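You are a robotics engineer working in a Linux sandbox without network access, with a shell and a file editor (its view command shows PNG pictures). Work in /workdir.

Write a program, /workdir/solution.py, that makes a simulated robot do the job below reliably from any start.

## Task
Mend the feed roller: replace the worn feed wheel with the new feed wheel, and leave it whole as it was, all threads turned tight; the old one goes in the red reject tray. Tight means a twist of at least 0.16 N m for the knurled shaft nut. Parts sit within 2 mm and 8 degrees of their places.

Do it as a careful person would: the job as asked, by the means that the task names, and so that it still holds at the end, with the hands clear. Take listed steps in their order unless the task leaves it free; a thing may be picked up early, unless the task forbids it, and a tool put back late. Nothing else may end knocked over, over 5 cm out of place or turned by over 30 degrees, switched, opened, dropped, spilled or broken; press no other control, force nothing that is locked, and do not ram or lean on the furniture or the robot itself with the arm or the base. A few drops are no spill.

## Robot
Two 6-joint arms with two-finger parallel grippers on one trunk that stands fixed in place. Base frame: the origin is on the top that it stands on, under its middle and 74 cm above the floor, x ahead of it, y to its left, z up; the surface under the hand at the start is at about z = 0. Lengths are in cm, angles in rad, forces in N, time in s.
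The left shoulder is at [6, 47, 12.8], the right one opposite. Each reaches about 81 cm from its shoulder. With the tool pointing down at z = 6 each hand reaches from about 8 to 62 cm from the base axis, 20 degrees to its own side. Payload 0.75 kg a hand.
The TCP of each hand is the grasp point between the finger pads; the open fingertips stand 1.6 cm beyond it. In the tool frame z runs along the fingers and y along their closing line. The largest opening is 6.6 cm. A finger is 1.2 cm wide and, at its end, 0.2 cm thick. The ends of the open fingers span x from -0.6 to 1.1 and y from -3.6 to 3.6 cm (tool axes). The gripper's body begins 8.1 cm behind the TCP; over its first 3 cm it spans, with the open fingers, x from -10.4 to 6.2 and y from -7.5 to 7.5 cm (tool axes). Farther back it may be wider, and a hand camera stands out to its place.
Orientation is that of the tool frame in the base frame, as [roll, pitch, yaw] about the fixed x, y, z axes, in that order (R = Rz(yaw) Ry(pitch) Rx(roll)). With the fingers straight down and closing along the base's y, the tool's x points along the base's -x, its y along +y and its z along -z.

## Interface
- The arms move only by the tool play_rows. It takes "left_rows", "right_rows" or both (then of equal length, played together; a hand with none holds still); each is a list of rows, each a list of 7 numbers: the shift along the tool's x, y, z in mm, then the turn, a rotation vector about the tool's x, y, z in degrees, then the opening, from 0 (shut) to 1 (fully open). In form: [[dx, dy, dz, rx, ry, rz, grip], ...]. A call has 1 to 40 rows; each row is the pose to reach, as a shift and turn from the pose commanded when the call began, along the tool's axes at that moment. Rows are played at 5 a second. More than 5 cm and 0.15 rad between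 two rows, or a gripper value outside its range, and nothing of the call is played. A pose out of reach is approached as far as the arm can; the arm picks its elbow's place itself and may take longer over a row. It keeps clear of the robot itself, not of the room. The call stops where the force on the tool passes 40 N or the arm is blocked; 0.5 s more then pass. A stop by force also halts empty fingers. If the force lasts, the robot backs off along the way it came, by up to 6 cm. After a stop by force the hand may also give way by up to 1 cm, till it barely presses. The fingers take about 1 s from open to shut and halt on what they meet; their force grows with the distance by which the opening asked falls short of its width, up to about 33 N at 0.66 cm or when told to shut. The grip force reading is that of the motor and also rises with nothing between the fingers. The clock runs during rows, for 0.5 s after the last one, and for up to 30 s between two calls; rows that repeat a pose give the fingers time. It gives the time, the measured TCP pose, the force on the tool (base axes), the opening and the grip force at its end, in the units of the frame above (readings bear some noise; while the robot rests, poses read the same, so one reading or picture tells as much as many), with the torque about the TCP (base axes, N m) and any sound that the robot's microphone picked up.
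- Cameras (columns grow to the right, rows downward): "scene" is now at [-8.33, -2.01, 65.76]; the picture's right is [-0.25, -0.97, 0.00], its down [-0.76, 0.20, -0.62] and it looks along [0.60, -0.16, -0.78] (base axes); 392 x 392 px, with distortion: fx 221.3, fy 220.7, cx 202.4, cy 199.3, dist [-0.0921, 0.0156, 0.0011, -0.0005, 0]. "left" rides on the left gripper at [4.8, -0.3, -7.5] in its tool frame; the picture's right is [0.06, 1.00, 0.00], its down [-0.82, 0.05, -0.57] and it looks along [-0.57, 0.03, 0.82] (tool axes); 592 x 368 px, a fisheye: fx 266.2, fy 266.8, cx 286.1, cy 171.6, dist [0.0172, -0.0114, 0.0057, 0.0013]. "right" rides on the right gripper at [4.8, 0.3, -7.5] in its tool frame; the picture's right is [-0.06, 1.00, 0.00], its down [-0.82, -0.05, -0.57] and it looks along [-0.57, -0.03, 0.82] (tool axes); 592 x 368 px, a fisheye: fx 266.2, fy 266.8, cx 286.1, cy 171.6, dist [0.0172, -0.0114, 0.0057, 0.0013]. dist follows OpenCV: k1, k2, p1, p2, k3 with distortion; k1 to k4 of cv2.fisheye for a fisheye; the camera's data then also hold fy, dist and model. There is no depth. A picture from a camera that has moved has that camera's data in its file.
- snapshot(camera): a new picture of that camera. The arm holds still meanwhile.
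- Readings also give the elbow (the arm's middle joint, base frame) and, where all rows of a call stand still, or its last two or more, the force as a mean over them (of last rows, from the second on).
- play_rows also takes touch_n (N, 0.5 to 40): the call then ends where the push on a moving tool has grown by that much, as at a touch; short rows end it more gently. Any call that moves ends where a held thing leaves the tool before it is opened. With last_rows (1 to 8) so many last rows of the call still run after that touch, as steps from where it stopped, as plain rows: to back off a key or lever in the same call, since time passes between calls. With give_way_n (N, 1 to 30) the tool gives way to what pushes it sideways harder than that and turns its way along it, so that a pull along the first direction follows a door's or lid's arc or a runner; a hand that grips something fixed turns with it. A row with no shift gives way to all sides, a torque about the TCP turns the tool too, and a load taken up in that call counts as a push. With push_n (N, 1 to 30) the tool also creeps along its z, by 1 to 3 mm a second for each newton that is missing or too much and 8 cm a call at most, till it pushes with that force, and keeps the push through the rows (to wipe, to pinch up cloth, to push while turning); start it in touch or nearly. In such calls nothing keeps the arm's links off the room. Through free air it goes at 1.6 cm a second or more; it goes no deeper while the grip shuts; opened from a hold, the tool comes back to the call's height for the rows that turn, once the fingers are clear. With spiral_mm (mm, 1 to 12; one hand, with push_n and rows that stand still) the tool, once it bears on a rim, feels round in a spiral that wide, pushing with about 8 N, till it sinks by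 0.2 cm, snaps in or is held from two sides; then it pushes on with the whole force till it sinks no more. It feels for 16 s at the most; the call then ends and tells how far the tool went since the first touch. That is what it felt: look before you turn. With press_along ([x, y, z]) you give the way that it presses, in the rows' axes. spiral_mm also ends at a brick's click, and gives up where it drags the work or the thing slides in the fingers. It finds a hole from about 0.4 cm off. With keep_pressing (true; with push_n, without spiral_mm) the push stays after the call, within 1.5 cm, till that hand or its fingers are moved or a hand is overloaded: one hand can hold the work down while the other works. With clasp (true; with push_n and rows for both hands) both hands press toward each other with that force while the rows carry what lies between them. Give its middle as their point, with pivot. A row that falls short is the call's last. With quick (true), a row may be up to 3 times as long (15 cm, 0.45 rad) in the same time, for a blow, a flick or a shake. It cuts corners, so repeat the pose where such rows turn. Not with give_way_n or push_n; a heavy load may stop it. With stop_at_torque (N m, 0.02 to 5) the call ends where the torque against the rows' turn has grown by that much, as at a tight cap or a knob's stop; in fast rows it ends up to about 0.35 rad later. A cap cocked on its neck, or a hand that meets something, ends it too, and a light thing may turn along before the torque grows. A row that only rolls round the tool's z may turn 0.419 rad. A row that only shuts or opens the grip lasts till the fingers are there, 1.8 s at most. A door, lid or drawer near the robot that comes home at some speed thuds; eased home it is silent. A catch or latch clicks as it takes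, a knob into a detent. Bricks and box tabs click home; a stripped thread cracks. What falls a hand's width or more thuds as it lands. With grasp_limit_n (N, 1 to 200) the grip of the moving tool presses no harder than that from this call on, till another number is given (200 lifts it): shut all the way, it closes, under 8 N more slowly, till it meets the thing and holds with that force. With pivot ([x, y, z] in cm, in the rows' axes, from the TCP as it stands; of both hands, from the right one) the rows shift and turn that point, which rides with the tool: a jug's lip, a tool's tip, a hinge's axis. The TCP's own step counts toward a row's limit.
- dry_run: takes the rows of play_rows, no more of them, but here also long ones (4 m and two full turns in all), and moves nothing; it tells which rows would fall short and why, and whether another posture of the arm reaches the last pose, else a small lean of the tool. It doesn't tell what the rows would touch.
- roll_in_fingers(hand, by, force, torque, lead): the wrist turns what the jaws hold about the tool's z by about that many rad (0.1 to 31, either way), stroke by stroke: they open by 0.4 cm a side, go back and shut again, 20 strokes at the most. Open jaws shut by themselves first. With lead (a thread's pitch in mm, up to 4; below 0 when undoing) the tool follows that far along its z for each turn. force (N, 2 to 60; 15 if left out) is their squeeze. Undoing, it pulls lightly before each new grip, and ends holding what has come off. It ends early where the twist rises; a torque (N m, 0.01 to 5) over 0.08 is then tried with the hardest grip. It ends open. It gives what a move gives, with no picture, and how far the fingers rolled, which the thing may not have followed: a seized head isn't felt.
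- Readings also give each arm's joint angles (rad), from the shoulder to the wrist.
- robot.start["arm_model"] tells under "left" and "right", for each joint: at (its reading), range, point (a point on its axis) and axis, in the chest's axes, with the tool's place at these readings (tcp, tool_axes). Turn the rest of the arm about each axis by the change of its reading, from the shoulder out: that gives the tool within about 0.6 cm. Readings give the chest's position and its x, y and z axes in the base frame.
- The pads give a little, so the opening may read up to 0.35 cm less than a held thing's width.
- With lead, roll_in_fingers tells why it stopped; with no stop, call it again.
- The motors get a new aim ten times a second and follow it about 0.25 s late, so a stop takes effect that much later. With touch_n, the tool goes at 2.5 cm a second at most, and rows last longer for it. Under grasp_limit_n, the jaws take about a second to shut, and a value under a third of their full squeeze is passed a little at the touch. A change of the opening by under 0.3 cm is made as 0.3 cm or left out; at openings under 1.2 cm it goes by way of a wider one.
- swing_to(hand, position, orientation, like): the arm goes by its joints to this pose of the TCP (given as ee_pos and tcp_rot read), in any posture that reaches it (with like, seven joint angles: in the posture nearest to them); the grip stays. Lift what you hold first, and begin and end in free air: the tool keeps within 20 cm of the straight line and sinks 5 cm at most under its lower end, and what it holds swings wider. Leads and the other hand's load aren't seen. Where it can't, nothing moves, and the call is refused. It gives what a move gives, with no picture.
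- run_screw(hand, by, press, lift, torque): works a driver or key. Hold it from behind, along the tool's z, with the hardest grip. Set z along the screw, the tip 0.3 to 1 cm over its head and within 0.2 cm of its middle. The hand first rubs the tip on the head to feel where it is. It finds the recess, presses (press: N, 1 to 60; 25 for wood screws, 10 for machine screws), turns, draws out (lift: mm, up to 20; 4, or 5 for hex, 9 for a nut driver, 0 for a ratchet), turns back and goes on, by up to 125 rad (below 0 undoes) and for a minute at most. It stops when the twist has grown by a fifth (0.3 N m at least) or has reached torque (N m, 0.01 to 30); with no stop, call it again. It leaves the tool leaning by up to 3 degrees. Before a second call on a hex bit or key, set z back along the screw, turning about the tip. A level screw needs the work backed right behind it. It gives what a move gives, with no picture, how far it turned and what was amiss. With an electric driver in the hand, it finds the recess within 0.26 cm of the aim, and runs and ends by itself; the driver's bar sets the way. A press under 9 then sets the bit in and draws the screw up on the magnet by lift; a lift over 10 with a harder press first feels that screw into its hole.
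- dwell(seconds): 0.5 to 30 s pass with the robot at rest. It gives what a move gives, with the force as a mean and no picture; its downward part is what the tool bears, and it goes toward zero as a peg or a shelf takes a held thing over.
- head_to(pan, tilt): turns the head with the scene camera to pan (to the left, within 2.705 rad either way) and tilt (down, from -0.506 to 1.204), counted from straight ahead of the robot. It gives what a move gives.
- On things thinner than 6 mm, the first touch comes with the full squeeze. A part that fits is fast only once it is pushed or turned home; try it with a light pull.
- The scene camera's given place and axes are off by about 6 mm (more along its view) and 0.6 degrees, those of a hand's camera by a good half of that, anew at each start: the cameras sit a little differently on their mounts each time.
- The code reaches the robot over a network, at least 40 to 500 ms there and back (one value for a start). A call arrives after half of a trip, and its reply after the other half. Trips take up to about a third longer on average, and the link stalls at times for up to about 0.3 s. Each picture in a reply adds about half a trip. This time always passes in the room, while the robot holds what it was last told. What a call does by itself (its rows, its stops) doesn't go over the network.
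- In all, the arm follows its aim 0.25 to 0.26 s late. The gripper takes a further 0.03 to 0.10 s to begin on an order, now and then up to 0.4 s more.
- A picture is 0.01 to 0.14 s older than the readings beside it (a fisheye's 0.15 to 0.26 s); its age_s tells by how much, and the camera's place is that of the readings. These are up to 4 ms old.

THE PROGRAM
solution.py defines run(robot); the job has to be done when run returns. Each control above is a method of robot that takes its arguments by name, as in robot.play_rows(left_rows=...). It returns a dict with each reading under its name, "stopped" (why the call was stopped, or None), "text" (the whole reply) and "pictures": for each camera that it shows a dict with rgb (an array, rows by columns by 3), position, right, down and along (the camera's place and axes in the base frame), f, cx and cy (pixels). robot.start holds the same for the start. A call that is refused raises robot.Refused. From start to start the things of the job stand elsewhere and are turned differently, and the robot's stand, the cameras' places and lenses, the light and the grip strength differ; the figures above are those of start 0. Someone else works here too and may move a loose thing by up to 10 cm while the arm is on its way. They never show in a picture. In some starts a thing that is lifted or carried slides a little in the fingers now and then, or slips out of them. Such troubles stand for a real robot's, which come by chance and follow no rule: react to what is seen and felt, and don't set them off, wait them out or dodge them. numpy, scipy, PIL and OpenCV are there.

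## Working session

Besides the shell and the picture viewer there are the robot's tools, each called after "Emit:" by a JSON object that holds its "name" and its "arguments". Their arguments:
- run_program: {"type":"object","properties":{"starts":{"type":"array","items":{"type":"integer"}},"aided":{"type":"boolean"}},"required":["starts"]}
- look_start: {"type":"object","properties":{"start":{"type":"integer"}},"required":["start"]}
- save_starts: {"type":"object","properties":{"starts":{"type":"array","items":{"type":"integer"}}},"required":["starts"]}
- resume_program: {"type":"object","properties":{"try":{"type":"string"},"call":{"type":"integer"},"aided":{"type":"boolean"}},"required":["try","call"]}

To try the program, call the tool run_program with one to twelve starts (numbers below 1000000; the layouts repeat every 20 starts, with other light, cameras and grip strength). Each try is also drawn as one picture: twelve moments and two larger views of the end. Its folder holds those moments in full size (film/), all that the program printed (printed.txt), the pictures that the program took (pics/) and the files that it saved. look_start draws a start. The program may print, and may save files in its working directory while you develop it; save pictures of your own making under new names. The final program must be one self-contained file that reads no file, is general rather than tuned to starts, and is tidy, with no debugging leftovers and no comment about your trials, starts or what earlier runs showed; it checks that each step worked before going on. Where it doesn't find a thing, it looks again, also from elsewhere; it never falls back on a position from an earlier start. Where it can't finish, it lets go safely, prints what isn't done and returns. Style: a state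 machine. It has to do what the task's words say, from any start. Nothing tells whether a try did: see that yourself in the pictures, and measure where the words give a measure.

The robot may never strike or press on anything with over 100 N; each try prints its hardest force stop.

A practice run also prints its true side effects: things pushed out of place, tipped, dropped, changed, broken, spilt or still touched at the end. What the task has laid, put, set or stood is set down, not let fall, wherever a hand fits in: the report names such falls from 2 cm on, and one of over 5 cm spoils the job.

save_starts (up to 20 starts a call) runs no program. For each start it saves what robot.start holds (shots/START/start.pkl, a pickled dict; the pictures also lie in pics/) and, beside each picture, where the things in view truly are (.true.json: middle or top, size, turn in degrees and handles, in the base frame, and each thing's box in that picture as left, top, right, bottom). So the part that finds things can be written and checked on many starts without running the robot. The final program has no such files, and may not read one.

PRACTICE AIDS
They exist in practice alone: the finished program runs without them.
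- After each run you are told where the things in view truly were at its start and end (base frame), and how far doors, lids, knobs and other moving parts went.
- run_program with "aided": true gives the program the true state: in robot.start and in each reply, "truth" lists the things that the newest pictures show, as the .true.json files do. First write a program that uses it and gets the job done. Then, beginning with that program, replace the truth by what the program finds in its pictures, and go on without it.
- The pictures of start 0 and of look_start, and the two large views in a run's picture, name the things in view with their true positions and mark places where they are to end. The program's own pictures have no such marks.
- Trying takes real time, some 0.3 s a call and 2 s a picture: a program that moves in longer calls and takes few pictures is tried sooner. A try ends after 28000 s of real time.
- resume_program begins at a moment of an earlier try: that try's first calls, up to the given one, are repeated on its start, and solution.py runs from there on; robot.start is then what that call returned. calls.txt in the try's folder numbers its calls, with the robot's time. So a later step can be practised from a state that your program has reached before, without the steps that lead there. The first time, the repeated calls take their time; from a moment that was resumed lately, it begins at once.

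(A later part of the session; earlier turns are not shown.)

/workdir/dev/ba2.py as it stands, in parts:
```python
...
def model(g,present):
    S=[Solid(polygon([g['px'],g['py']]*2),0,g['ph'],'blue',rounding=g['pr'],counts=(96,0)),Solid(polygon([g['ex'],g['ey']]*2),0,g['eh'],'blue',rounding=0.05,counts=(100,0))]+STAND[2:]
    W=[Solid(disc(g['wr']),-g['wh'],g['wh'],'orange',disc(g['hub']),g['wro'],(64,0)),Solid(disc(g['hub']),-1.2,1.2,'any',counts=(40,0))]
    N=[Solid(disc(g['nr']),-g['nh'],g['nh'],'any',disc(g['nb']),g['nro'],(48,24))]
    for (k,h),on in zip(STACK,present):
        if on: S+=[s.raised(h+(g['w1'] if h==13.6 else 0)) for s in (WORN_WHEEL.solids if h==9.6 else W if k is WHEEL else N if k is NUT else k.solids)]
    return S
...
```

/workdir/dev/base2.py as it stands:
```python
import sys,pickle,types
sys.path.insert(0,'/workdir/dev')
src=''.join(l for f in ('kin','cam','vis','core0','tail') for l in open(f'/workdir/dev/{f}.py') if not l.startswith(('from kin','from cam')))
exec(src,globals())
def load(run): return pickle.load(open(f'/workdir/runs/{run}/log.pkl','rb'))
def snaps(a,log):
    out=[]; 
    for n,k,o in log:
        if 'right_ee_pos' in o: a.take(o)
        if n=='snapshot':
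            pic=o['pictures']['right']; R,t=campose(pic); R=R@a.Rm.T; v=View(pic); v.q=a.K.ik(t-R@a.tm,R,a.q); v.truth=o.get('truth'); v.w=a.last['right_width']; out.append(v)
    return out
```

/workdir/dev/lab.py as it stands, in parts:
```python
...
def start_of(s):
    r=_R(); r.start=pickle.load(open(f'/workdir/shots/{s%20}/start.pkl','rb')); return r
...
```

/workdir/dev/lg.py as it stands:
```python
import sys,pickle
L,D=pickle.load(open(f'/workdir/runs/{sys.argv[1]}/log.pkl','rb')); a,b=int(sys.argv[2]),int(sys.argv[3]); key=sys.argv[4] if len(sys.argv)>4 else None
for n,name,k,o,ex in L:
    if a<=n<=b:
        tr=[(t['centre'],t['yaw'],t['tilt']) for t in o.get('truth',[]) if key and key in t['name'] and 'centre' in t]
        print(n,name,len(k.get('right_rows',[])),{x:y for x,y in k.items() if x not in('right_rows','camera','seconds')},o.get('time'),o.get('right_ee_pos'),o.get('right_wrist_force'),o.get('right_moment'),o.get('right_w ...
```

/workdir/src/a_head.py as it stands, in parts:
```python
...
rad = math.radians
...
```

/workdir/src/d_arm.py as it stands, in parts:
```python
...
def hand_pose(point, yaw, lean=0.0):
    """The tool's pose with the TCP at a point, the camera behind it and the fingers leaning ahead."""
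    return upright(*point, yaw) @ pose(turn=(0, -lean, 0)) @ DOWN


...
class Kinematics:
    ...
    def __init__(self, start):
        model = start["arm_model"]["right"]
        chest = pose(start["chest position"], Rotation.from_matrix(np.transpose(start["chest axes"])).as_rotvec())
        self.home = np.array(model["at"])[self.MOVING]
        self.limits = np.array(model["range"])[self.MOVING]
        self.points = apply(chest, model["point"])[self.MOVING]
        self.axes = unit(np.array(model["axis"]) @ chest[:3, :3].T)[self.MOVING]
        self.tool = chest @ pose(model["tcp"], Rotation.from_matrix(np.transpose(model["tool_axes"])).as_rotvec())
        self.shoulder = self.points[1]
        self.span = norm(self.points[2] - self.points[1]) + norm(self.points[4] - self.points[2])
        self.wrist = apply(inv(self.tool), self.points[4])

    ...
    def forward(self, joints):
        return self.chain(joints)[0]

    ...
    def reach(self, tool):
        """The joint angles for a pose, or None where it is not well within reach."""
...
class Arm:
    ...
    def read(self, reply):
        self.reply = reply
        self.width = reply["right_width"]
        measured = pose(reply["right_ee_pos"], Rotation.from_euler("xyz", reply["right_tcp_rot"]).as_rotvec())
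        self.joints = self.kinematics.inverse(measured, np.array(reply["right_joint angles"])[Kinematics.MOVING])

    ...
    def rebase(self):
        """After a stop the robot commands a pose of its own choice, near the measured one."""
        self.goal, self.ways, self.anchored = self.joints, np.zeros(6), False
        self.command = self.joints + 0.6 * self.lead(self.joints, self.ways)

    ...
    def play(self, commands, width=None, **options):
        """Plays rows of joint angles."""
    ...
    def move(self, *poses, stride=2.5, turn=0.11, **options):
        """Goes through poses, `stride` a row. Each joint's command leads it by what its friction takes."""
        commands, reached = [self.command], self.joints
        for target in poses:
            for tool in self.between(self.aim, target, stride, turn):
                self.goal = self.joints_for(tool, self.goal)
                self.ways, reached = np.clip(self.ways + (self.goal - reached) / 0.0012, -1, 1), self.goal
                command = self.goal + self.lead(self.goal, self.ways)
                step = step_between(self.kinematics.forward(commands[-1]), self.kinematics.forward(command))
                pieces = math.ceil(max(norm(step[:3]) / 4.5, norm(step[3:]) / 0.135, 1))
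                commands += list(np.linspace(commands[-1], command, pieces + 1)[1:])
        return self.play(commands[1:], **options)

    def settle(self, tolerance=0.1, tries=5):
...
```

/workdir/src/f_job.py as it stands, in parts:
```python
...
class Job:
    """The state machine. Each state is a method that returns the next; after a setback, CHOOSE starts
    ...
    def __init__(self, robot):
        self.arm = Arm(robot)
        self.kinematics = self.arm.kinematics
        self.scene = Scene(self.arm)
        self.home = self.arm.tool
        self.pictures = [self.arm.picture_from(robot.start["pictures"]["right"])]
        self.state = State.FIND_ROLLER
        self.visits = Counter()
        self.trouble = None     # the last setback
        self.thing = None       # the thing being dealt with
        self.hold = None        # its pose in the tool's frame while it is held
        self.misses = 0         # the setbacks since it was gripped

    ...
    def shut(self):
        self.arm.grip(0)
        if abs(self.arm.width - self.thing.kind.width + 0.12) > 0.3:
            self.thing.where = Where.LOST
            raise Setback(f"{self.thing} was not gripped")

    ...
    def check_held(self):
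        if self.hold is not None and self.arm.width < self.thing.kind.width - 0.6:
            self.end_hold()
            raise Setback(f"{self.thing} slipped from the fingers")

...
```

```bash
cd /workdir && python3 dev/lg.py 024_start27 350 415 2>&1 | cut -c1-220; ls runs
```

```text
350 play_rows 3 {} 764.4 [38.45, -25.78, 5.9] [-1.7, -0.3, -4.3] [0.05, -0.13, 0.01] 4.76 32.7   
351 play_rows 30 {} 778.4 [28.01, -17.1, 9.12] [0.1, 0.8, 1.2] [-0.12, -0.03, -0.02] 4.76 32.9   
352 dwell 0 {} 779.5 [28.0, -17.1, 8.98] [0.7, 1.9, 0.6] [-0.1, 0.0, -0.06] 4.76 32.5   
353 dwell 0 {} 780.7 [27.98, -17.12, 8.94] [0.9, 0.7, 1.1] [-0.09, 0.04, -0.05] 4.76 32.8   
354 snapshot 0 {} None None None None None None  {'taken': ''} 
355 play_rows 6 {'touch_n': 20.0} 784.1 [28.04, -17.1, 3.04] [0.3, 0.9, 0.5] [-0.08, 0.06, -0.06] 4.76 32.8   
356 play_rows 5 {'touch_n': 20.0} 785.8 [27.99, -17.0, 2.17] [-2.5, 1.5, 14.5] [-0.54, 0.08, -0.18] 4.76 32.5   
357 play_rows 2 {} 787.4 [27.99, -16.99, 2.17] [-0.3, -1.8, -1.6] [0.1, 0.0, -0.01] 6.44 0.0   
358 play_rows 5 {} 789.1 [27.94, -17.19, 8.0] [-0.7, -0.5, -2.8] [0.12, -0.06, 0.07] 6.44 0.1   
359 dwell 0 {} 790.3 [27.94, -17.16, 8.03] [-0.7, -0.6, -2.2] [0.12, 0.02, 0.0] 6.44 0.0   
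360 snapshot 0 {} None None None None None None  {'taken': ''} 
361 play_rows 19 {} 796.0 [30.95, -23.12, 11.07] [1.0, 0.3, 1.3] [-0.1, 0.06, 0.03] 6.44 0.0   
362 dwell 0 {} 797.1 [30.95, -23.12, 10.96] [1.5, 0.4, 1.5] [-0.05, 0.1, -0.05] 6.44 0.0   
363 dwell 0 {} 798.2 [30.94, -23.14, 10.92] [-0.4, 0.4, 2.1] [-0.07, 0.07, 0.0] 6.44 0.0   
364 snapshot 0 {} None None None None None None  {'taken': ''} 
365 play_rows 21 {} 804.5 [26.01, -8.41, 8.4] [0.4, 1.4, 3.4] [-0.11, 0.06, 0.02] 6.44 0.1   
366 dwell 0 {} 805.6 [25.98, -8.4, 8.26] [0.8, 0.3, 1.2] [-0.12, 0.05, -0.01] 6.44 0.1   
367 dwell 0 {} 806.7 [25.97, -8.42, 8.23] [-0.2, -0.2, 1.9] [-0.11, 0.05, 0.0] 6.44 0.1   
368 snapshot 0 {} None None None None None None  {'taken': ''} 
369 play_rows 8 {'touch_n': 20.0} 810.2 [26.2, -8.44, 2.19] [1.1, 1.8, 1.7] [-0.1, 0.08, 0.0] 6.44 0.0   
370 play_rows 2 {} 811.2 [25.95, -8.47, 2.24] [2.3, 3.5, -0.5] [0.0, 0.0, 0.0] 6.44 0.1   
371 play_rows 2 {} 812.3 [25.97, -8.55, 2.24] [0.0, -0.6, -0.2] [0.09, -0.05, 0.01] 6.44 0.0   
372 play_rows 2 {} 813.3 [26.05, -8.58, 2.19] [1.6, 2.9, 0.7] [-0.14, 0.07, 0.03] 6.44 0.1   
373 play_rows 2 {} 814.3 [26.04, -8.59, 2.19] [0.7, 0.3, -1.3] [0.02, -0.04, 0.04] 6.44 0.1   
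374 play_rows 2 {} 815.3 [26.04, -8.59, 2.2] [-0.7, -0.1, -0.1] [0.05, -0.01, -0.01] 6.44 0.0   
375 play_rows 2 {} 816.7 [26.05, -8.59, 2.21] [1.0, 1.0, 0.2] [-0.01, -0.02, -0.02] 4.76 32.5   
376 play_rows 3 {} 818.0 [25.99, -8.67, 4.94] [0.4, -0.5, -4.2] [0.11, -0.03, 0.01] 4.76 32.9   
377 play_rows 19 {} 822.5 [41.02, -14.32, 22.22] [4.9, 5.7, 2.4] [-0.1, 0.07, -0.01] 4.76 32.7   
378 dwell 0 {} 823.6 [41.0, -14.35, 22.18] [5.1, 4.5, 0.7] [-0.1, 0.08, 0.0] 4.76 32.6   
379 dwell 0 {} 824.7 [41.0, -14.36, 22.18] [4.5, 5.4, 1.7] [-0.08, 0.07, 0.03] 4.76 32.2   
380 snapshot 0 {} None None None None None None  {'taken': ''} 
381 play_rows 3 {} 826.9 [41.2, -14.01, 20.98] [-5.5, -5.1, -3.4] [0.08, -0.13, -0.02] 4.76 32.5   
382 play_rows 4 {} 828.4 [41.13, -14.07, 20.75] [4.6, 5.8, 5.4] [-0.11, 0.15, -0.04] 4.76 32.3   
383 play_rows 12 {} 831.5 [41.09, -14.12, 20.76] [-4.0, -1.3, 4.3] [0.07, 0.01, -0.07] 4.76 32.9   
384 play_rows 12 {} 834.6 [40.91, -14.17, 20.66] [4.6, 4.2, 5.4] [-0.17, 0.15, 0.02] 4.76 32.4   
385 play_rows 12 {} 837.7 [41.11, -14.37, 19.94] [-15.5, -14.5, -2.8] [-0.14, 0.16, 0.1] 4.76 32.6   
386 play_rows 4 {} 839.1 [41.04, -14.4, 19.95] [0.3, -1.1, 6.0] [-0.27, 0.29, 0.07] 4.76 32.1   
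387 play_rows 12 {} 842.2 [40.95, -14.33, 19.81] [-6.7, -3.1, 5.3] [-0.05, 0.08, -0.09] 4.76 32.3   
388 play_rows 12 {} 845.5 [40.95, -14.26, 19.8] [5.3, 2.6, 4.1] [-0.1, 0.13, -0.03] 4.76 32.3   
389 play_rows 12 {} 848.7 [41.02, -14.26, 19.78] [-12.7, -13.2, 4.9] [-0.12, 0.22, 0.08] 4.76 32.7   
390 play_rows 24 {} 854.2 [40.98, -14.31, 19.79] [-7.3, -3.8, 5.1] [0.03, 0.12, -0.05] 4.76 32.2   
391 play_rows 24 {} 859.8 [40.93, -14.25, 19.77] [5.8, 2.8, 5.9] [-0.13, 0.18, 0.01] 4.76 32.8   
392 play_rows 24 {} 865.3 [41.12, -14.37, 19.76] [-17.9, -19.1, 6.4] [-0.09, 0.22, 0.09] 4.76 32.5   
393 play_rows 4 {} 866.7 [41.09, -14.2, 19.83] [-21.7, -20.5, -10.7] [-0.21, -0.02, 0.13] 4.76 32.8   
394 play_rows 3 {} 868.0 [41.3, -14.09, 22.22] [6.0, 5.8, 1.4] [-0.14, 0.1, -0.04] 4.76 32.8   
395 dwell 0 {} 869.1 [41.29, -14.11, 22.2] [5.8, 5.3, 2.3] [-0.12, 0.07, -0.01] 4.76 32.5   
396 snapshot 0 {} None None None None None None  {'taken': ''} 
397 play_rows 3 {} 871.5 [41.29, -14.1, 21.28] [5.8, 5.4, 1.7] [-0.08, 0.14, 0.01] 4.76 32.3   
398 play_rows 4 {} 872.9 [41.09, -14.06, 20.7] [6.7, 4.8, 4.5] [-0.13, 0.13, 0.01] 4.76 32.1   
399 play_rows 12 {} 876.0 [41.06, -14.18, 20.71] [-7.2, -5.2, 2.3] [-0.02, 0.06, -0.05] 4.76 32.2   
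400 play_rows 12 {} 879.1 [41.13, -14.01, 20.71] [5.4, 4.1, 4.3] [-0.07, 0.02, 0.01] 4.76 32.2   
401 play_rows 12 {} 882.2 [41.14, -13.91, 20.71] [-7.7, -8.7, 3.6] [-0.08, 0.09, -0.02] 4.76 32.5   
402 play_rows 24 {} 887.9 [40.97, -14.25, 20.67] [-5.1, -2.9, 5.5] [0.0, 0.08, -0.03] 4.76 32.1   
403 play_rows 24 {} 893.5 [40.87, -14.2, 20.1] [4.8, 2.3, 1.7] [-0.2, 0.07, 0.03] 4.76 32.9   
404 play_rows 4 {} 894.9 [40.94, -14.19, 19.76] [-2.3, -1.3, 17.0] [-0.39, 0.33, -0.06] 4.76 32.2   
405 play_rows 12 {} 898.0 [41.01, -14.29, 19.77] [-9.5, -7.4, 4.1] [-0.09, 0.13, -0.06] 4.76 32.3   
406 play_rows 12 {} 901.2 [40.99, -14.29, 19.77] [3.9, 1.6, 6.5] [-0.18, 0.17, -0.01] 4.76 32.4   
407 play_rows 12 {} 904.3 [41.01, -14.24, 19.76] [-7.9, -10.6, 6.4] [-0.31, 0.34, 0.04] 4.76 32.5   
408 play_rows 24 {} 909.9 [41.01, -14.41, 19.75] [-5.2, -3.4, 3.1] [0.03, 0.03, -0.06] 4.76 32.5   
409 play_rows 24 {} 915.5 [40.92, -14.24, 19.78] [4.6, 2.1, 4.9] [-0.18, 0.1, -0.01] 4.76 32.5   
410 play_rows 24 {} 921.0 [41.02, -14.28, 19.72] [-14.9, -15.2, 4.8] [-0.24, 0.19, 0.1] 4.76 32.5   
411 play_rows 5 {} 922.6 [41.03, -14.11, 19.97] [-17.3, -17.8, -12.6] [-0.03, -0.04, 0.09] 4.76 32.8   
412 play_rows 16 {} 929.5 [20.75, -21.25, 14.18] [0.0, 0.8, 2.3] [-0.14, 0.09, -0.01] 0.0 0.0 stopped in row 15 (right hand): the held thing left the tool; the commanded pose is now the measured one {'heard': 'thud'} 
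413 play_rows 2 {} 931.2 [20.82, -21.25, 14.09] [1.1, 0.8, 0.3] [0.04, 0.05, 0.02] 1.72 0.1   
414 play_rows 4 {} 932.7 [20.81, -21.2, 23.43] [-0.8, 0.5, -2.3] [0.09, -0.05, 0.02] 1.72 0.1   
415 swing_to 0 {'hand': 'right', 'position': [20.663393579729075, -21.30812845610135, 24.62482362254491], 'like': [1.0641674237686825, -0.24014477958143662, 0.0, 1.7696078339213446, -0.017605320165683596, 1.5643991177549
002_start0
003_start1
004_start0
004_start12
004_start5
005_start0
006_start0
007_start0
008_start0
009_start0
010_start0
011_start0
012_start0
013_start0
014_start0
015_start0
016_start0
016_start1
017_start0
017_start20
017_start40
017_start60
018_start0
019_start0
020_start0
021_start21
021_start22
021_start23
021_start24
021_start25
021_start26
021_start27
021_start28
021_start29
021_start30
021_start31
021_start33
022_start28
023_start25
023_start27
023_start29
023_start31
023_start32
023_start34
024_start27
```

```bash
cd /workdir && grep -n "" runs/024_start27/dev.txt | awk -F: '{ $1=""; print }' | awk '$1>=290 && $1<=470' | cut -c1-250
```

```text
 290   fits bearing ['0.13/11/0.13/L0.15'] NONE
 290   fits bearing ['0.82/69/0.82/L0.72', '0.79/66/0.79/L0.72'] [ -1.56 -12.17   1.63] yaw -8.4 tilt 88.8 err [0.14 0.03 0.03] yawerr 0.0 ttilt 90
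 290 == FETCH the bearing t=649.6 real=162
 290   plan [ 38.23 -26.48   2.33] turn 0 lean 28 cost 3.19 room 2.00
 294   fits bearing ['0.99/83/0.99/L0.90'] [ -1.59 -12.21   1.7 ] yaw -9.2 tilt 89.9 err [ 0.11 -0.01  0.1 ] yawerr 0.0 ttilt 90
 300   shut F [2.8, 2.6, 0.4] Mz 0.04 w 3.16 
 301 == PARK the bearing t=668.1 real=172
 301   plan [33.95 -5.44  1.71] turn 40 lean 35 cost 3.04 room 2.00
 306   hold True [0.22 0.01 0.74] crooked 61.7 part [-6.54  7.59  8.19] yaw 54.9 tilt 26.9 F [-2.9, -7.4, -1.4] Mz 0.01 w 3.16  err [-0.04 -0.11 -0.11] yawerr 0.0 ttilt 27
 308   end_hold part [-5.91  8.19  1.11] yaw 54.6 tilt 26.7 F [-3.5, -4.4, 3.8] Mz -0.01 w 3.16  err [-0.01 -0.11 -0.09] yawerr 0.0 ttilt 27
 314   fits bearing ['1.00/84/1.00/L1.00'] [-5.96  8.46  0.53] yaw 54.6 tilt 0.0 err [-0.06  0.06 -0.07] yawerr 0.0 ttilt 0
 314 #### tipping the feed wheel
 314   plan [ 21.01 -25.33   2.21] turn 98 lean 40 cost 0.35 room 2.00
 318   fits feed wheel ['0.92/89/0.92/L0.98'] [-17.91 -11.63   1.18] yaw 48.8 tilt 0.0 err [ 0.09 -0.13 -0.02] yawerr 0.8 ttilt 0
 326   plan [ 37.36 -26.49   4.01] turn 0 lean 40 cost 0.36 room 2.00
 328   end_hold part [ -1.54 -11.41   3.12] yaw -70.3 tilt 80.9 F [-1.4, -0.2, 3.1] Mz 0.02 w 4.76  err [-0.34 -0.21  0.52] yawerr -9.3 ttilt 83
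 333 #### truth err [-0.14 -0.01  0.62] yawerr 16.7 ttilt 90
 333 == SEARCH the feed wheel t=735.7 real=228
 333   plan [ 33.55 -26.07  11.  ] turn -23 lean 0 cost 0.98 room 2.00
 337   fits feed wheel ['0.17/15/0.17/L0.56'] NONE
 337   fits feed wheel ['0.83/75/0.83/L1.00', '0.82/74/0.82/L1.00'] [ -1.24 -11.44   2.25] yaw 33.0 tilt 88.6 err [ 0.16 -0.04 -0.25] yawerr 0.0 ttilt 90
 337 == FETCH the feed wheel t=743.7 real=234
 337   plan [ 38.51 -25.77   2.88] turn -0 lean 35 cost 2.81 room 2.00
 342   fits feed wheel ['0.88/30/0.34/L0.98'] [ -1.26 -11.39   2.4 ] yaw 35.0 tilt 88.0 err [ 0.14  0.01 -0.1 ] yawerr 2.0 ttilt 90
 349   shut F [0.6, 0.3, 1.2] Mz 0.01 w 4.76 
 350 == PARK the feed wheel t=764.4 real=245
 350   plan [ 27.59 -17.18   2.09] turn 59 lean 35 cost 2.40 room 2.00
 354   hold True [0.7  0.   0.48] crooked 54.5 part [-11.7   -3.16   8.7 ] yaw 99.6 tilt 21.2 F [0.9, 0.7, 1.1] Mz -0.05 w 4.76  err [ 0.   -0.16  0.  ] yawerr -28.4 ttilt 21
 356   end_hold part [-11.71  -3.05   1.92] yaw 98.6 tilt 21.0 F [-2.5, 1.5, 14.5] Mz -0.18 w 4.76  err [-0.01 -0.15 -0.08] yawerr -29.4 ttilt 20
 360   fits feed wheel ['0.11/11/0.11/L0.34'] NONE
 360 == SEARCH the feed wheel t=790.3 real=270
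 360   plan [ 30.56 -22.8   11.  ] turn 69 lean 0 cost 0.93 room 2.00
 364   fits feed wheel ['0.97/84/0.97/L0.99', '0.97/84/0.97/L0.99'] [-11.85  -2.44   1.21] yaw -0.1 tilt 0.1 err [ 0.05 -0.04  0.01] yawerr -9.1 ttilt 0
 364 == FETCH the feed wheel t=798.2 real=276
 364   plan [25.79 -8.55  2.26] turn -3 lean 0 cost 0.01 room 2.00
 368   fits feed wheel ['0.86/75/0.86/L0.99'] [-14.21   5.54   1.08] yaw -0.1 tilt 0.1 err [-0.01 -0.06 -0.12] yawerr 17.9 ttilt 0
 375   shut F [1.0, 1.0, 0.2] Mz -0.02 w 4.76 
 376 == PUT_ON the feed wheel t=818.0 real=286
 380   hold True [0.97 0.01 1.17] crooked 1.3 part [ 0.31  0.45 21.05] yaw -75.6 tilt 4.6 F [4.5, 5.4, 1.7] Mz 0.03 w 4.76  err [ 0.01 -0.05 -0.05] yawerr 0.4 ttilt 5
 380   sight 0.94 60
 385   step 18.4 True part [ 0.37  0.13 18.85] yaw -60.0 tilt 0.1 F [-15.5, -14.5, -2.8] Mz 0.1 w 4.76  err [-0.03 -0.07  0.05] yawerr -0.0 ttilt 0
 392   step 17.45 False part [ 0.39  0.15 18.67] yaw -60.3 tilt 0.8 F [-17.9, -19.1, 6.4] Mz 0.09 w 4.76  err [-0.01 -0.05 -0.03] yawerr -0.3 ttilt 1
 393 !! SETBACK the feed wheel did not go down the shaft
 393 == PUT_ON the feed wheel t=866.7 real=323
 396   hold True [0.98 0.01 1.16] crooked 0.4 part [ 0.55  0.4  21.11] yaw -59.4 tilt 0.5 F [5.8, 5.3, 2.3] Mz -0.01 w 4.76  err [-0.05  0.    0.01] yawerr 0.6 ttilt 1
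 396   sight 0.87 54
 403   step 18.4 True part [ 0.17  0.35 18.99] yaw -60.2 tilt 1.5 F [4.8, 2.3, 1.7] Mz 0.03 w 4.76  err [-0.03 -0.05 -0.01] yawerr 0.8 ttilt 1
 410   step 17.45 False part [ 0.31  0.26 18.62] yaw -60.0 tilt 1.0 F [-14.9, -15.2, 4.8] Mz 0.1 w 4.76  err [ 0.01 -0.04 -0.08] yawerr 0.0 ttilt 2
 411 !! SETBACK the feed wheel did not go down the shaft
 411 == PARK the feed wheel t=922.6 real=366
 411   plan [ 20.49 -21.15   2.38] turn 0 lean 0 cost 0.68 room 2.00
 412   STOP stopped in row 15 (right hand)  the held thing left the tool; the commanded pose is now the measured one
 412   SOUND thud
 412   end_hold part [-19.65  -7.19  13.11] yaw -14.1 tilt 1.7 F [0.0, 0.8, 2.3] Mz -0.01 w 0.0 STOP err [-1.25 -2.29 11.91] yawerr -0.1 ttilt 0
 412 !! SETBACK the feed wheel slipped from the fingers
 412 == SEARCH the feed wheel t=929.5 real=374
 412   plan [ 23.35 -26.61  11.  ] turn 71 lean 0 cost 0.93 room 2.00
 419   fits feed wheel ['0.96/79/0.91/L0.99', '0.96/79/0.91/L0.99'] [-18.39  -4.93   1.2 ] yaw -0.2 tilt 0.1 err [ 0.01 -0.03 -0.  ] yawerr 13.8 ttilt 0
 419 == FETCH the feed wheel t=939.8 real=381
 419   plan [ 21.48 -19.18   2.43] turn 104 lean 7 cost 0.52 room 2.00
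 423   fits feed wheel ['1.00/86/1.00/L1.00'] [-18.37  -4.91   1.16] yaw -0.2 tilt 0.0 err [ 0.03 -0.01 -0.04] yawerr 13.8 ttilt 0
 428   shut F [-1.3, -1.7, 0.4] Mz -0.02 w 4.88 
 429 == PUT_ON the feed wheel t=958.3 real=390
 432   hold True [0.15 0.01 1.26] crooked 7.0 part [-0.06 -0.   21.49] yaw 166.6 tilt 0.4 F [3.2, 4.3, 2.1] Mz -0.02 w 4.88  err [ 0.04 -0.   -0.01] yawerr 0.6 ttilt 0
 432   sight 0.94 77
 434   step 18.4 True part [-0.04  0.02 19.09] yaw -179.9 tilt 0.2 F [4.5, 5.7, 1.5] Mz -0.02 w 4.88  err [-0.04  0.02 -0.01] yawerr 0.1 ttilt 0
 435   step 17.45 True part [ 0.05 -0.07 18.17] yaw 179.8 tilt 0.2 F [1.7, 2.1, 1.2] Mz -0.01 w 4.88  err [ 0.05 -0.07 -0.03] yawerr 0.8 ttilt 0
 436   step 15.85 True part [ 0.11  0.02 16.38] yaw 180.0 tilt 0.2 F [0.4, 0.9, 2.2] Mz -0.01 w 4.88  err [ 0.01 -0.08 -0.02] yawerr -0.0 ttilt 0
 438   step 14.75 True part [ 0.01 -0.06 15.19] yaw 179.8 tilt 0.2 F [4.8, 4.5, 0.9] Mz -0.03 w 4.88  err [ 0.01 -0.06 -0.11] yawerr 0.8 ttilt 0
 439   end_hold part [ 0.01 -0.07  9.69] yaw -180.0 tilt 0.2 F [-2.0, -3.1, 15.3] Mz -0.03 w 4.88  err [ 0.01 -0.07 -0.01] yawerr -3.0 ttilt 0
 444   sight 0.69 72
 444   fits feed wheel ['0.69/48/0.69/L0.97', '0.02/2/0.02/L0.00'] [-0.02 -0.04  9.56] yaw 0.0 tilt 0.4 err [-0.02 -0.04 -0.04] yawerr -3.0 ttilt 0
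 444 == FETCH the spacer t=992.2 real=416
 444   plan [ 17.91 -13.79   2.03] turn 65 lean 0 cost 0.02 room 2.00
 448   fits spacer ['0.67/34/0.67/L1.00'] [-21.82   0.34   0.81] yaw 71.1 tilt 0.0 err [ 0.08 -0.16  0.01] yawerr 0.0 ttilt 0
 453   shut F [1.5, 2.6, 1.4] Mz 0.0 w 2.89 
 454 == PUT_ON the spacer t=1012.7 real=427
 457   hold True [ 0.11 -0.    1.28] crooked 0.4 part [ 0.01  0.01 21.12] yaw -45.1 tilt 0.4 F [3.8, 3.9, 1.6] Mz 0.03 w 2.81  err [ 0.01  0.01 -0.08] yawerr 0.0 ttilt 0
 457   sight 0.91 106
 459   step 18.4 True part [ 0.    0.07 18.75] yaw -45.3 tilt 0.1 F [4.9, 4.9, 2.2] Mz 0.0 w 2.81  err [ 0.1  -0.03 -0.05] yawerr 0.0 ttilt 1
 460   step 17.45 True part [ 0.    0.03 17.84] yaw -45.3 tilt 0.1 F [4.5, 4.3, 1.9] Mz -0.01 w 2.81  err [ 0.   -0.07 -0.06] yawerr 0.0 ttilt 0
 461   step 15.85 True part [ 0.09  0.02 16.29] yaw -45.0 tilt 0.3 F [4.9, 4.0, 1.4] Mz 0.02 w 2.81  err [ 0.09 -0.08 -0.01] yawerr 0.0 ttilt 1
 462   step 14.75 True part [ 0.09 -0.03 14.99] yaw -45.7 tilt 0.3 F [1.0, 0.1, 2.3] Mz 0.02 w 2.81  err [ 0.09 -0.03 -0.01] yawerr 0.0 ttilt 0
 463   end_hold part [ 0.01  0.04 11.56] yaw -45.1 tilt 0.1 F [0.6, -0.5, 11.6] Mz -0.03 w 2.81  err [ 0.11 -0.06 -0.04] yawerr 0.0 ttilt 0
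 469   sight 0.78 93
 469   fits spacer ['1.00/39/1.00/L0.92', '0.08/4/0.08/L0.00'] [-0.01  0.06 11.59] yaw -0.0 tilt 0.2 err [ 0.09 -0.04 -0.01] yawerr 0.0 ttilt 0
 469 == FETCH the feed wheel t=1041.4 real=450
 469   plan [ 27.86 -16.63   2.36] turn 111 lean 0 cost 0.18 room 2.00
```

```bash
cd /workdir && cat dev/lab.py; cat /tmp/x1.py
```

```text
import pickle,glob,sys,time
for f in sorted(glob.glob('/workdir/src/[a-y]_*.py')): exec(compile(open(f).read(),f,'exec'),globals())
np.set_printoptions(precision=3,suppress=True,linewidth=200)
OLD={}; OLD['__name__']='__main__'; exec(open('/workdir/dev/base2.py').read(),OLD)
def T4(R,t): T=np.eye(4); T[:3,:3]=R; T[:3,3]=t; return T
def oldviews(run,ck):
    a=OLD['resume'](None,'014_start0',250); V=OLD['snaps'](a,OLD['load'](run)); out=[]
    for v in V:
        p=Picture(v.pic); p.cam=T4(*a.cam(v.q)); tp,tR=a.pose(v.q); p.tool=T4(tR,tp); p.width=v.w; p.truth=v.truth; out.append(p)
    return a,out
def show(p,box=None,S=3,dbg=True):
    img=(255*(p.rgb/255)**0.7).astype(np.uint8); img=cv2.resize(img,None,fx=S,fy=S,interpolation=cv2.INTER_CUBIC)
    P=lambda q: tuple(np.round(((q+0.5)*S-0.5)*16).astype(int))
    if dbg and hasattr(p,'debug'):
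        for px,n,d,f,c in zip(*p.debug):
            cv2.circle(img,P(px),16,(0,255,0) if c else (255,0,255) if f else (255,0,0),-1,cv2.LINE_AA,4)
            if f and not c: cv2.line(img,P(px),P(px+d*n),(255,0,255),1,cv2.LINE_AA,4)
    cs,_=cv2.findContours(cv2.resize((p.hidden>0.5).astype(np.uint8),None,fx=S,fy=S),cv2.RETR_LIST,cv2.CHAIN_APPROX_NONE); cv2.drawContours(img,cs,-1,(0,200,255),1)
    if box is not None: img=img[int(box[1]*S):int(box[3]*S),int(box[0]*S):int(box[2]*S)]
    return img
def sheet(ims,n,out='/tmp/a.png'):
    h=max(i.shape[0] for i in ims); w=max(i.shape[1] for i in ims); M=np.zeros((h*((len(ims)+n-1)//n),w*n,3),np.uint8)
    for k,i in enumerate(ims): M[k//n*h:k//n*h+i.shape[0],k%n*w:k%n*w+i.shape[1]]=i
    cv2.imwrite(out,M[...,::-1])
def rectify(p,T,z,half=3,S=80):
    g=np.arange(-half,half,1/S)+0.5/S; P=np.stack([*np.meshgrid(g,g,indexing='ij'),np.full((len(g),len(g)),z)],-1)
    im=cv2.remap(p.rgb,p.project(apply(T,P)).astype('f'),None,cv2.INTER_CUBIC); return (255*(np.clip(im,0,255)/255)**0.7).astype(np.uint8)
def dev(*a): pass
class _R: pass
def start_of(s):
    r=_R(); r.start=pickle.load(open(f'/workdir/shots/{s%20}/start.pkl','rb')); return r
def pictures(run,want=lambda n,ex:True):
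    L,D=pickle.load(open(f'/workdir/runs/{run}/log.pkl','rb')); r=start_of(int(run.split('start')[1])); job=Job(r); arm=job.arm; out=[]
    if L[0][1]=='start': r.start=L[0][3]; job=Job(r); arm=job.arm
    for n,name,k,o,ex in L:
        if name=='snapshot' and want(n,ex):
            arm.zeros,arm.mount,arm.width,arm.joints=ex['zeros'],ex['mount'],ex['width'],ex['joints']; p=arm.picture_from(o['pictures']['right']); p.n=n; p.ex=ex; p.truth=o.get('truth'); out.append(p)
    return job,out
def checkpoint(run,n):
    import types
    m=types.ModuleType('sol'); m.__dict__.update(globals()); sys.modules['sol']=m
    class U(pickle.Unpickler):
        def persistent_load(s,i): return _R() if i=='robot' else eval(i)
    return U(open(f'/workdir/runs/{run}/ck_{n}.pkl','rb')).load()[0]
RESUME=('023_start27',191)
def _idle(job):
    job.state=State.CHOOSE
    while job.state not in (State.DONE,):
        if job.state is State.CHOOSE and job.hold is None and not any(t.where in (Where.LOST,Where.ASTRAY,Where.HANGING) for t in job.scene.things): return
        job.state=job.step()
def _tip(job,part,angle=40):
    k=job.kinematics; job.thing=part; kind=part.kind; place=part.place; ahead=k.bearing(place[:3,3]); _say('#### tipping',part)
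    opts=[(0.2*abs(t),grasp_pose(kind,place,ahead+t,-rad(angle))) for t in TURNS]
    g=job.scene.roomiest(opts,kind.width+GAP,part)
    job.travel(k.above(g,6),kind.width+GAP); job.scene.confirm(job.look(),part); g=shifted(g,(part.place-place)[:3,3])
    job.move(g,stride=0.8); job.arm.settle(0.08); job.shut(); job.begin_hold(); job.move(k.above(g,4))
    opts=[(c+0.2*abs(t),job.standing(hand_pose((*p,0),k.bearing(p)+t,rad(angle)),np.r_[p,0])) for c,p in job.scene.parking_spots() for t in TURNS]
    tool=job.scene.roomiest(opts,kind.width+GAP)
    job.travel(k.above(tool,6)); job.move(shifted(tool,0.05*UP),stride=0.6); job.end_hold(); job.arm.grip(kind.width+GAP); job.move(k.above(tool,7))
    job.look(); _say('#### truth',_truth(kind,part.place)); part.place=upright(*part.place[:2,3]+(1,1),4)
def EXPERIMENT(job):
    for i in (7,3,5,4):
        _tip(job,job.scene.stack[i]); _idle(job)
        if job.state is State.DONE: return
    job.run()
```

```bash
cd /workdir && cat > /tmp/a1.py <<'E'
exec(open('/workdir/dev/lab.py').read())
L,D=pickle.load(open('/workdir/runs/024_start27/log.pkl','rb'))
job=Job(start_of(27)); k=job.kinematics
prev=None
for i,(n,name,kk,o,ex) in enumerate(L[:-1]):
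    if 'right_ee_pos' not in o: continue
    j=L[i+1][4]['joints']
    if 192<=n<=440 and name!='dwell' and (n%6==0 or o.get('stopped') or name=='swing_to' or 375<n<398):
        g=ex['goal']; c=ex['command']
        print(n,name,ex['state'],'goal-j',(1e3*(g-j)).round(0),'cmd-j',(1e3*(c-j)).round(0),'dxyz',(k.forward(j)-k.forward(g))[:3,3].round(2),(o.get('stopped') or '')[:60])
E
python3 /tmp/a1.py
```

```text
192 play_rows CHOOSE goal-j [ 3. -6.  9.  2.  0. -0.] cmd-j [ 0. -5.  8.  5. -3. -4.] dxyz [ 0.31 -0.12 -0.03] 
198 play_rows CHOOSE goal-j [ 1. -0.  1. -3.  2.  2.] cmd-j [ -3. -17.   0.   0.   1.  -1.] dxyz [0.09 0.01 0.01] 
216 play_rows FETCH goal-j [  -2.   -5.    2.  117.    0. -124.] cmd-j [  -5.   -1.    2.  120.   -3. -127.] dxyz [ 0.06 -0.03 -0.12] 
222 play_rows PARK goal-j [ 3. -6.  5.  2. -5.  2.] cmd-j [-0. -8. -8. -1. -9. -2.] dxyz [ 0.09 -0.1  -0.06] 
228 play_rows PARK goal-j [ -9.   4.   8. -14.  -7.  -5.] cmd-j [-12.   2.   8. -17. -11.  -8.] dxyz [-0.04  0.6   0.31] 
240 play_rows CHOOSE goal-j [ -8.  -4.   5.  21.  -2. -22.] cmd-j [ -5.   1.   4.  24.  -6. -25.] dxyz [-0.01  0.23  0.01] 
258 play_rows PARK goal-j [-2.  1. -1. -2. -1. -4.] cmd-j [  1.  -1. -15.   1.  -5.  -1.] dxyz [-0.13 -0.01  0.03] 
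264 play_rows PARK goal-j [-0.  4. -2.  2.  4.  0.] cmd-j [ 0.  2. -2.  5.  0.  1.] dxyz [0.05 0.03 0.07] 
276 play_rows CHOOSE goal-j [ 0. -0.  2. -0.  2. -1.] cmd-j [  0. -23.   2.   3.   1.  -0.] dxyz [ 0.05  0.08 -0.02] 
282 play_rows CHOOSE goal-j [-2. -3.  6. -5.  2.  6.] cmd-j [ 1.  2.  6. -2. -1.  3.] dxyz [0.18 0.2  0.13] 
300 play_rows FETCH goal-j [ 0. -1.  1. -2. -1.  1.] cmd-j [  1. -29.   1.   1.   0.  -3.] dxyz [ 0.03  0.01 -0.01] 
324 play_rows CHOOSE goal-j [ 0.  1.  1. -1.  3. -4.] cmd-j [ -3. -11.   1.  -2.   1.  -2.] dxyz [-0.02  0.09 -0.  ] 
330 play_rows CHOOSE goal-j [    6.    -2.    -1.  3133.  -504. -3134.] cmd-j [    3.   -27.   -14.  3130.  -507. -3131.] dxyz [ 0.11 -0.14 -0.08] 
348 play_rows FETCH goal-j [    2.    -3.     1.  3104.  -161. -3103.] cmd-j [    6.   -30.    -5.  3107.  -165. -3106.] dxyz [-0.07 -0.11 -0.17] 
372 play_rows FETCH goal-j [    1.     0.     1.  3139. -2022. -3136.] cmd-j [   -2.   -20.    -0.  3142. -2025. -3140.] dxyz [-0.02 -0.01  0.02] 
376 play_rows FETCH goal-j [    0.    -1.    -6.  3139. -2183. -3138.] cmd-j [    1.   -42.   -20.  3142. -2186. -3142.] dxyz [-0.09 -0.1  -0.22] 
377 play_rows PUT_ON goal-j [   -1.     3.    -5.  3142. -3362. -3144.] cmd-j [   -4.   -41.    -6.  3140. -3358. -3140.] dxyz [-0.04 -0.02 -0.01] 
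381 play_rows PUT_ON goal-j [    0.    -5.     1.  3138. -3439. -3144.] cmd-j [   -3.    -7.   -12.  3141. -3442. -3147.] dxyz [-0.01  0.06 -0.18] 
382 play_rows PUT_ON goal-j [    0.    10.     5.  3138. -3362. -3143.] cmd-j [   -3.   -35.     4.  3141. -3359. -3146.] dxyz [-0.08  0.01  0.64] 
383 play_rows PUT_ON goal-j [   -1.     7.    10.  3135. -3354. -3146.] cmd-j [   -4.     5.    -3.  3134. -3357. -3149.] dxyz [-0.08  0.16  0.65] 
384 play_rows PUT_ON goal-j [    0.    16.    -7.  3146. -3349. -3145.] cmd-j [    4.   -29.    -8.  3145. -3346. -3149.] dxyz [-0.04 -0.2   0.55] 
385 play_rows PUT_ON goal-j [    4.     1.    -9.  3144. -3402. -3138.] cmd-j [    7.    -1.   -22.  3143. -3405. -3141.] dxyz [-0.3  -0.58 -0.17] 
386 play_rows PUT_ON goal-j [    1.    13.     5.  3144. -3309. -3133.] cmd-j [    1.   -32.     5.  3147. -3305. -3137.] dxyz [-0.17 -0.32  0.79] 
387 play_rows PUT_ON goal-j [   -0.    15.    -2.  3136. -3285. -3145.] cmd-j [   -3.    12.   -16.  3134. -3289. -3149.] dxyz [-0.22 -0.05  0.65] 
388 play_rows PUT_ON goal-j [    2.    16.    -5.  3148. -3285. -3145.] cmd-j [    5.   -29.    -5.  3147. -3282. -3148.] dxyz [ 0.01 -0.29  0.64] 
389 play_rows PUT_ON goal-j [    0.    16.    -6.  3145. -3330. -3142.] cmd-j [    4.    13.   -19.  3143. -3333. -3145.] dxyz [-0.38 -0.47  0.62] 
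390 play_rows PUT_ON goal-j [   -1.     8.     7.  3136. -3287. -3151.] cmd-j [   -4.     6.    -6.  3133. -3290. -3155.] dxyz [-0.17  0.06  0.63] 
391 play_rows PUT_ON goal-j [    3.    15.    -4.  3149. -3281. -3141.] cmd-j [    7.   -30.    -5.  3146. -3278. -3145.] dxyz [ 0.1  -0.32  0.61] 
392 play_rows PUT_ON goal-j [    4.    15.    -5.  3146. -3346. -3142.] cmd-j [    7.    13.   -19.  3143. -3350. -3146.] dxyz [-0.37 -0.71  0.6 ] 
393 play_rows PUT_ON goal-j [    1.   -17.   -17.  3146. -3491. -3134.] cmd-j [    4.   -20.   -31.  3149. -3495. -3136.] dxyz [-0.4  -0.55 -1.3 ] 
394 play_rows PUT_ON goal-j [    3.    -6.    12.  3138. -3524. -3139.] cmd-j [   -0.   -51.    11.  3140. -3521. -3142.] dxyz [ 0.08 -0.02  0.06] 
397 play_rows PUT_ON goal-j [    1.    -6.    12.  3143. -3367. -3139.] cmd-j [    4.   -50.    11.  3140. -3363. -3136.] dxyz [ 0.09 -0.01  0.09] 
402 play_rows PUT_ON goal-j [   -2.    11.     0.  3135. -3267. -3140.] cmd-j [   -5.     9.   -13.  3136. -3270. -3143.] dxyz [-0.17  0.13  0.54] 
408 play_rows PUT_ON goal-j [    1.     9.     5.  3137. -3209. -3150.] cmd-j [   -3.     7.    -9.  3138. -3213. -3154.] dxyz [-0.12 -0.02  0.57] 
412 play_rows PARK goal-j [   -4.    66.   107.  3145. -2325. -3142.] cmd-j [   -0.    69.   106.  3142. -2322. -3145.] dxyz [-0.03 -0.02  4.91] stopped in row 15 (right hand): the held thing left the tool
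414 play_rows SEARCH goal-j [ 0.  1.  1.  0.  2. -2.] cmd-j [  0. -27. -13.   3.   5.  -0.] dxyz [0.03 0.03 0.06] 
415 swing_to SEARCH goal-j [-0.  2.  6.  0. -4. -2.] cmd-j [ -0. -26.  -7.   3.  -0.  -1.] dxyz [0.01 0.03 0.26] 
420 play_rows FETCH goal-j [ 1. -1.  8. -2. -7. -0.] cmd-j [  4.   1.   7.   1. -11.  -4.] dxyz [0.06 0.1  0.18] 
426 play_rows FETCH goal-j [-1.  0.  1. -3. -1.  2.] cmd-j [ -0. -14.   1.  -6.  -5.  -1.] dxyz [-0.05  0.07  0.04] 
438 play_rows PUT_ON goal-j [-1. -8.  5. -1. -1. -4.] cmd-j [ -4. -50.   5.   2.  -4.  -7.] dxyz [ 0.05  0.14 -0.2 ] 
```

```bash
cd /workdir && cat > /tmp/a2.py <<'E'
exec(open('/workdir/dev/lab.py').read())
job=Job(start_of(27)); k=job.kinematics
print(k.limits)
for d in (22,30,38,46,54):
  print('dist',d)
  for lean in (-35,-21,14,21,28,35):
    row=[]
    for t in (0,20,40,60,90,120,160):
        T=hand_pose((6+d*math.cos(.7),-47+d*math.sin(.7),2.2),.7+rad(t),rad(lean)); j=k.reach(T)
        row.append('    --     ' if j is None else f'{j[3]:5.2f}/{j[4]:5.2f}')
    print(f'{lean:4d}',*row)
E
python3 /tmp/a2.py
```

```text
[[-3.054  3.054]
 [-1.815  1.222]
 [ 0.035  3.107]
 [-3.054  3.054]
 [-1.833  2.199]
 [-3.054  3.054]]
dist 22
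 -35  0.00/ 1.36 -0.13/ 1.35 -0.27/ 1.29 -0.41/ 1.21 -0.63/ 1.05 -0.88/ 0.84 -1.25/ 0.39
 -21  0.00/ 1.14 -0.10/ 1.13 -0.21/ 1.09 -0.31/ 1.03 -0.45/ 0.90 -0.56/ 0.73 -0.41/ 0.45
  14  0.00/ 0.53  0.20/ 0.55  0.32/ 0.63  0.36/ 0.71  0.32/ 0.84  0.23/ 0.94  0.08/ 1.02
  21  0.00/ 0.38  0.41/ 0.45  0.56/ 0.59  0.56/ 0.73  0.45/ 0.90  0.31/ 1.03  0.10/ 1.13
  28  0.00/ 0.22  0.77/ 0.38  0.83/ 0.60  0.73/ 0.77  0.55/ 0.97  0.36/ 1.12  0.12/ 1.24
  35  0.00/ 0.04  1.24/ 0.39  1.07/ 0.66  0.88/ 0.84  0.63/ 1.05  0.41/ 1.21  0.13/ 1.34
dist 30
 -35  0.00/ 1.50 -0.14/ 1.48 -0.29/ 1.41 -0.43/ 1.30 -0.65/ 1.08 -0.91/ 0.80 -1.37/ 0.31
 -21  0.00/ 1.25 -0.11/ 1.23 -0.21/ 1.18 -0.31/ 1.10 -0.45/ 0.93 -0.55/ 0.72 -0.39/ 0.43
  14  0.00/ 0.53  0.18/ 0.56  0.30/ 0.63  0.34/ 0.73  0.31/ 0.88  0.23/ 1.00  0.08/ 1.10
  21  0.00/ 0.36  0.39/ 0.43  0.54/ 0.57  0.54/ 0.72  0.45/ 0.93  0.31/ 1.10  0.11/ 1.23
  28  0.00/ 0.18  0.77/ 0.33  0.83/ 0.55  0.74/ 0.75  0.56/ 1.00  0.38/ 1.20  0.13/ 1.35
  35 -0.00/-0.01  1.36/ 0.31  1.12/ 0.58  0.91/ 0.80  0.65/ 1.08  0.43/ 1.30  0.14/ 1.48
dist 38
 -35  0.00/ 1.69 -0.15/ 1.65 -0.30/ 1.56 -0.44/ 1.42 -0.65/ 1.15 -0.87/ 0.82 -1.18/ 0.30
 -21  0.00/ 1.39 -0.11/ 1.37 -0.21/ 1.31 -0.30/ 1.21 -0.43/ 1.02 -0.50/ 0.78 -0.32/ 0.48
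  14  0.00/ 0.60  0.16/ 0.63  0.27/ 0.71  0.31/ 0.81  0.29/ 0.97  0.22/ 1.11  0.08/ 1.23
  21  0.00/ 0.43  0.32/ 0.49  0.47/ 0.62  0.50/ 0.78  0.43/ 1.02  0.30/ 1.21  0.11/ 1.37
  28  0.00/ 0.24  0.63/ 0.36  0.74/ 0.57  0.69/ 0.79  0.54/ 1.08  0.38/ 1.32  0.13/ 1.51
  35  0.00/ 0.05  1.17/ 0.30  1.04/ 0.57  0.87/ 0.82  0.65/ 1.15  0.44/ 1.42  0.15/ 1.65
dist 46
 -35  0.00/ 1.97 -0.17/ 1.92 -0.32/ 1.78 -0.45/ 1.60 -0.63/ 1.26 -0.80/ 0.88 -0.88/ 0.34
 -21  0.00/ 1.60 -0.11/ 1.58 -0.21/ 1.50 -0.30/ 1.38 -0.40/ 1.15 -0.44/ 0.89 -0.26/ 0.59
  14  0.00/ 0.72  0.13/ 0.75  0.23/ 0.83  0.28/ 0.93  0.27/ 1.11  0.21/ 1.27  0.08/ 1.41
  21  0.00/ 0.54  0.26/ 0.59  0.40/ 0.72  0.44/ 0.89  0.40/ 1.15  0.29/ 1.38  0.11/ 1.57
  28  0.00/ 0.35  0.47/ 0.45  0.63/ 0.65  0.62/ 0.87  0.52/ 1.20  0.37/ 1.49  0.14/ 1.74
  35  0.00/ 0.16  0.87/ 0.34  0.89/ 0.61  0.80/ 0.88  0.62/ 1.26  0.45/ 1.59  0.17/ 1.92
dist 54
 -35     --          --          --          --      -0.60/ 1.43 -0.71/ 0.98 -0.62/ 0.44
 -21     --          --          --      -0.30/ 1.66 -0.37/ 1.35 -0.39/ 1.05 -0.21/ 0.75
  14  0.00/ 0.90  0.11/ 0.92  0.20/ 1.00  0.25/ 1.12  0.25/ 1.32  0.20/ 1.53  0.08/ 1.73
  21  0.00/ 0.70  0.21/ 0.75  0.34/ 0.88  0.39/ 1.05  0.37/ 1.35  0.29/ 1.66     --     
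  28  0.00/ 0.50  0.36/ 0.58  0.52/ 0.77  0.55/ 1.01  0.49/ 1.39  0.39/ 1.81     --     
  35  0.00/ 0.30  0.61/ 0.44  0.74/ 0.70  0.71/ 0.99  0.60/ 1.43     --          --     
```

```bash
cd /workdir && python3 - <<'E'
import re
p='src/d_arm.py'; s=open(p).read()
s=s.replace("""        self.limits = np.array(model["range"])[self.MOVING]
""","""        self.limits = np.array(model["range"])[self.MOVING]
        self.limits[3], self.limits[4, 0] = (-1.3, 1.3), 0.35     # a wrist that is nearly straight may flip
""")
s=s.replace("""        return self.play(commands[1:], **options)
""","""        done = self.play(commands[1:], **options)
        if abs(self.goal - self.joints).max() > 0.5:
            self.rebase()
        return done
""")
s=s.replace('''        """After a stop the robot commands a pose of its own choice, near the measured one."""''','''        """Starts afresh from the measured joints. After a stop the robot commands a pose near them."""''')
open(p,'w').write(s)
p='src/f_job.py'; s=open(p).read()
s=s.replace("if abs(self.arm.width - self.thing.kind.width + 0.12) > 0.3:","if not -0.55 < self.arm.width - self.thing.kind.width < 0.2:")
s=s.replace("self.arm.width < self.thing.kind.width - 0.6:","self.arm.width < self.thing.kind.width - 0.8:")
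s=s.replace("self.misses = 0         # the setbacks","self.misses = 0         # the setbacks")
open(p,'w').write(s)
E
grep -n "SHAFT = " -A5 src/c_things.py; dev/mk.sh ""
```

```text
101:SHAFT = [Solid(disc(2.3), 1.2, 3.3, "blue", counts=(0, 0)),
102-         Solid(disc(1.75), 3.3, 4.4, "grey", counts=(0, 0)),
103-         Solid(disc(0.9), 4.4, 14.7, "grey", counts=(0, 0)),
104-         Solid(disc(0.72), 14.7, 17.45, "grey", counts=(0, 0)),
105-         Solid(disc(0.4), 17.45, 18.4, "grey", counts=(0, 0))]
106-STACK = [(WHEEL, 5.6), (SPACER, 7.6), (WHEEL, 9.6), (SPACER, 11.6), (WHEEL, 13.6), (BEARING, 15.4),
```

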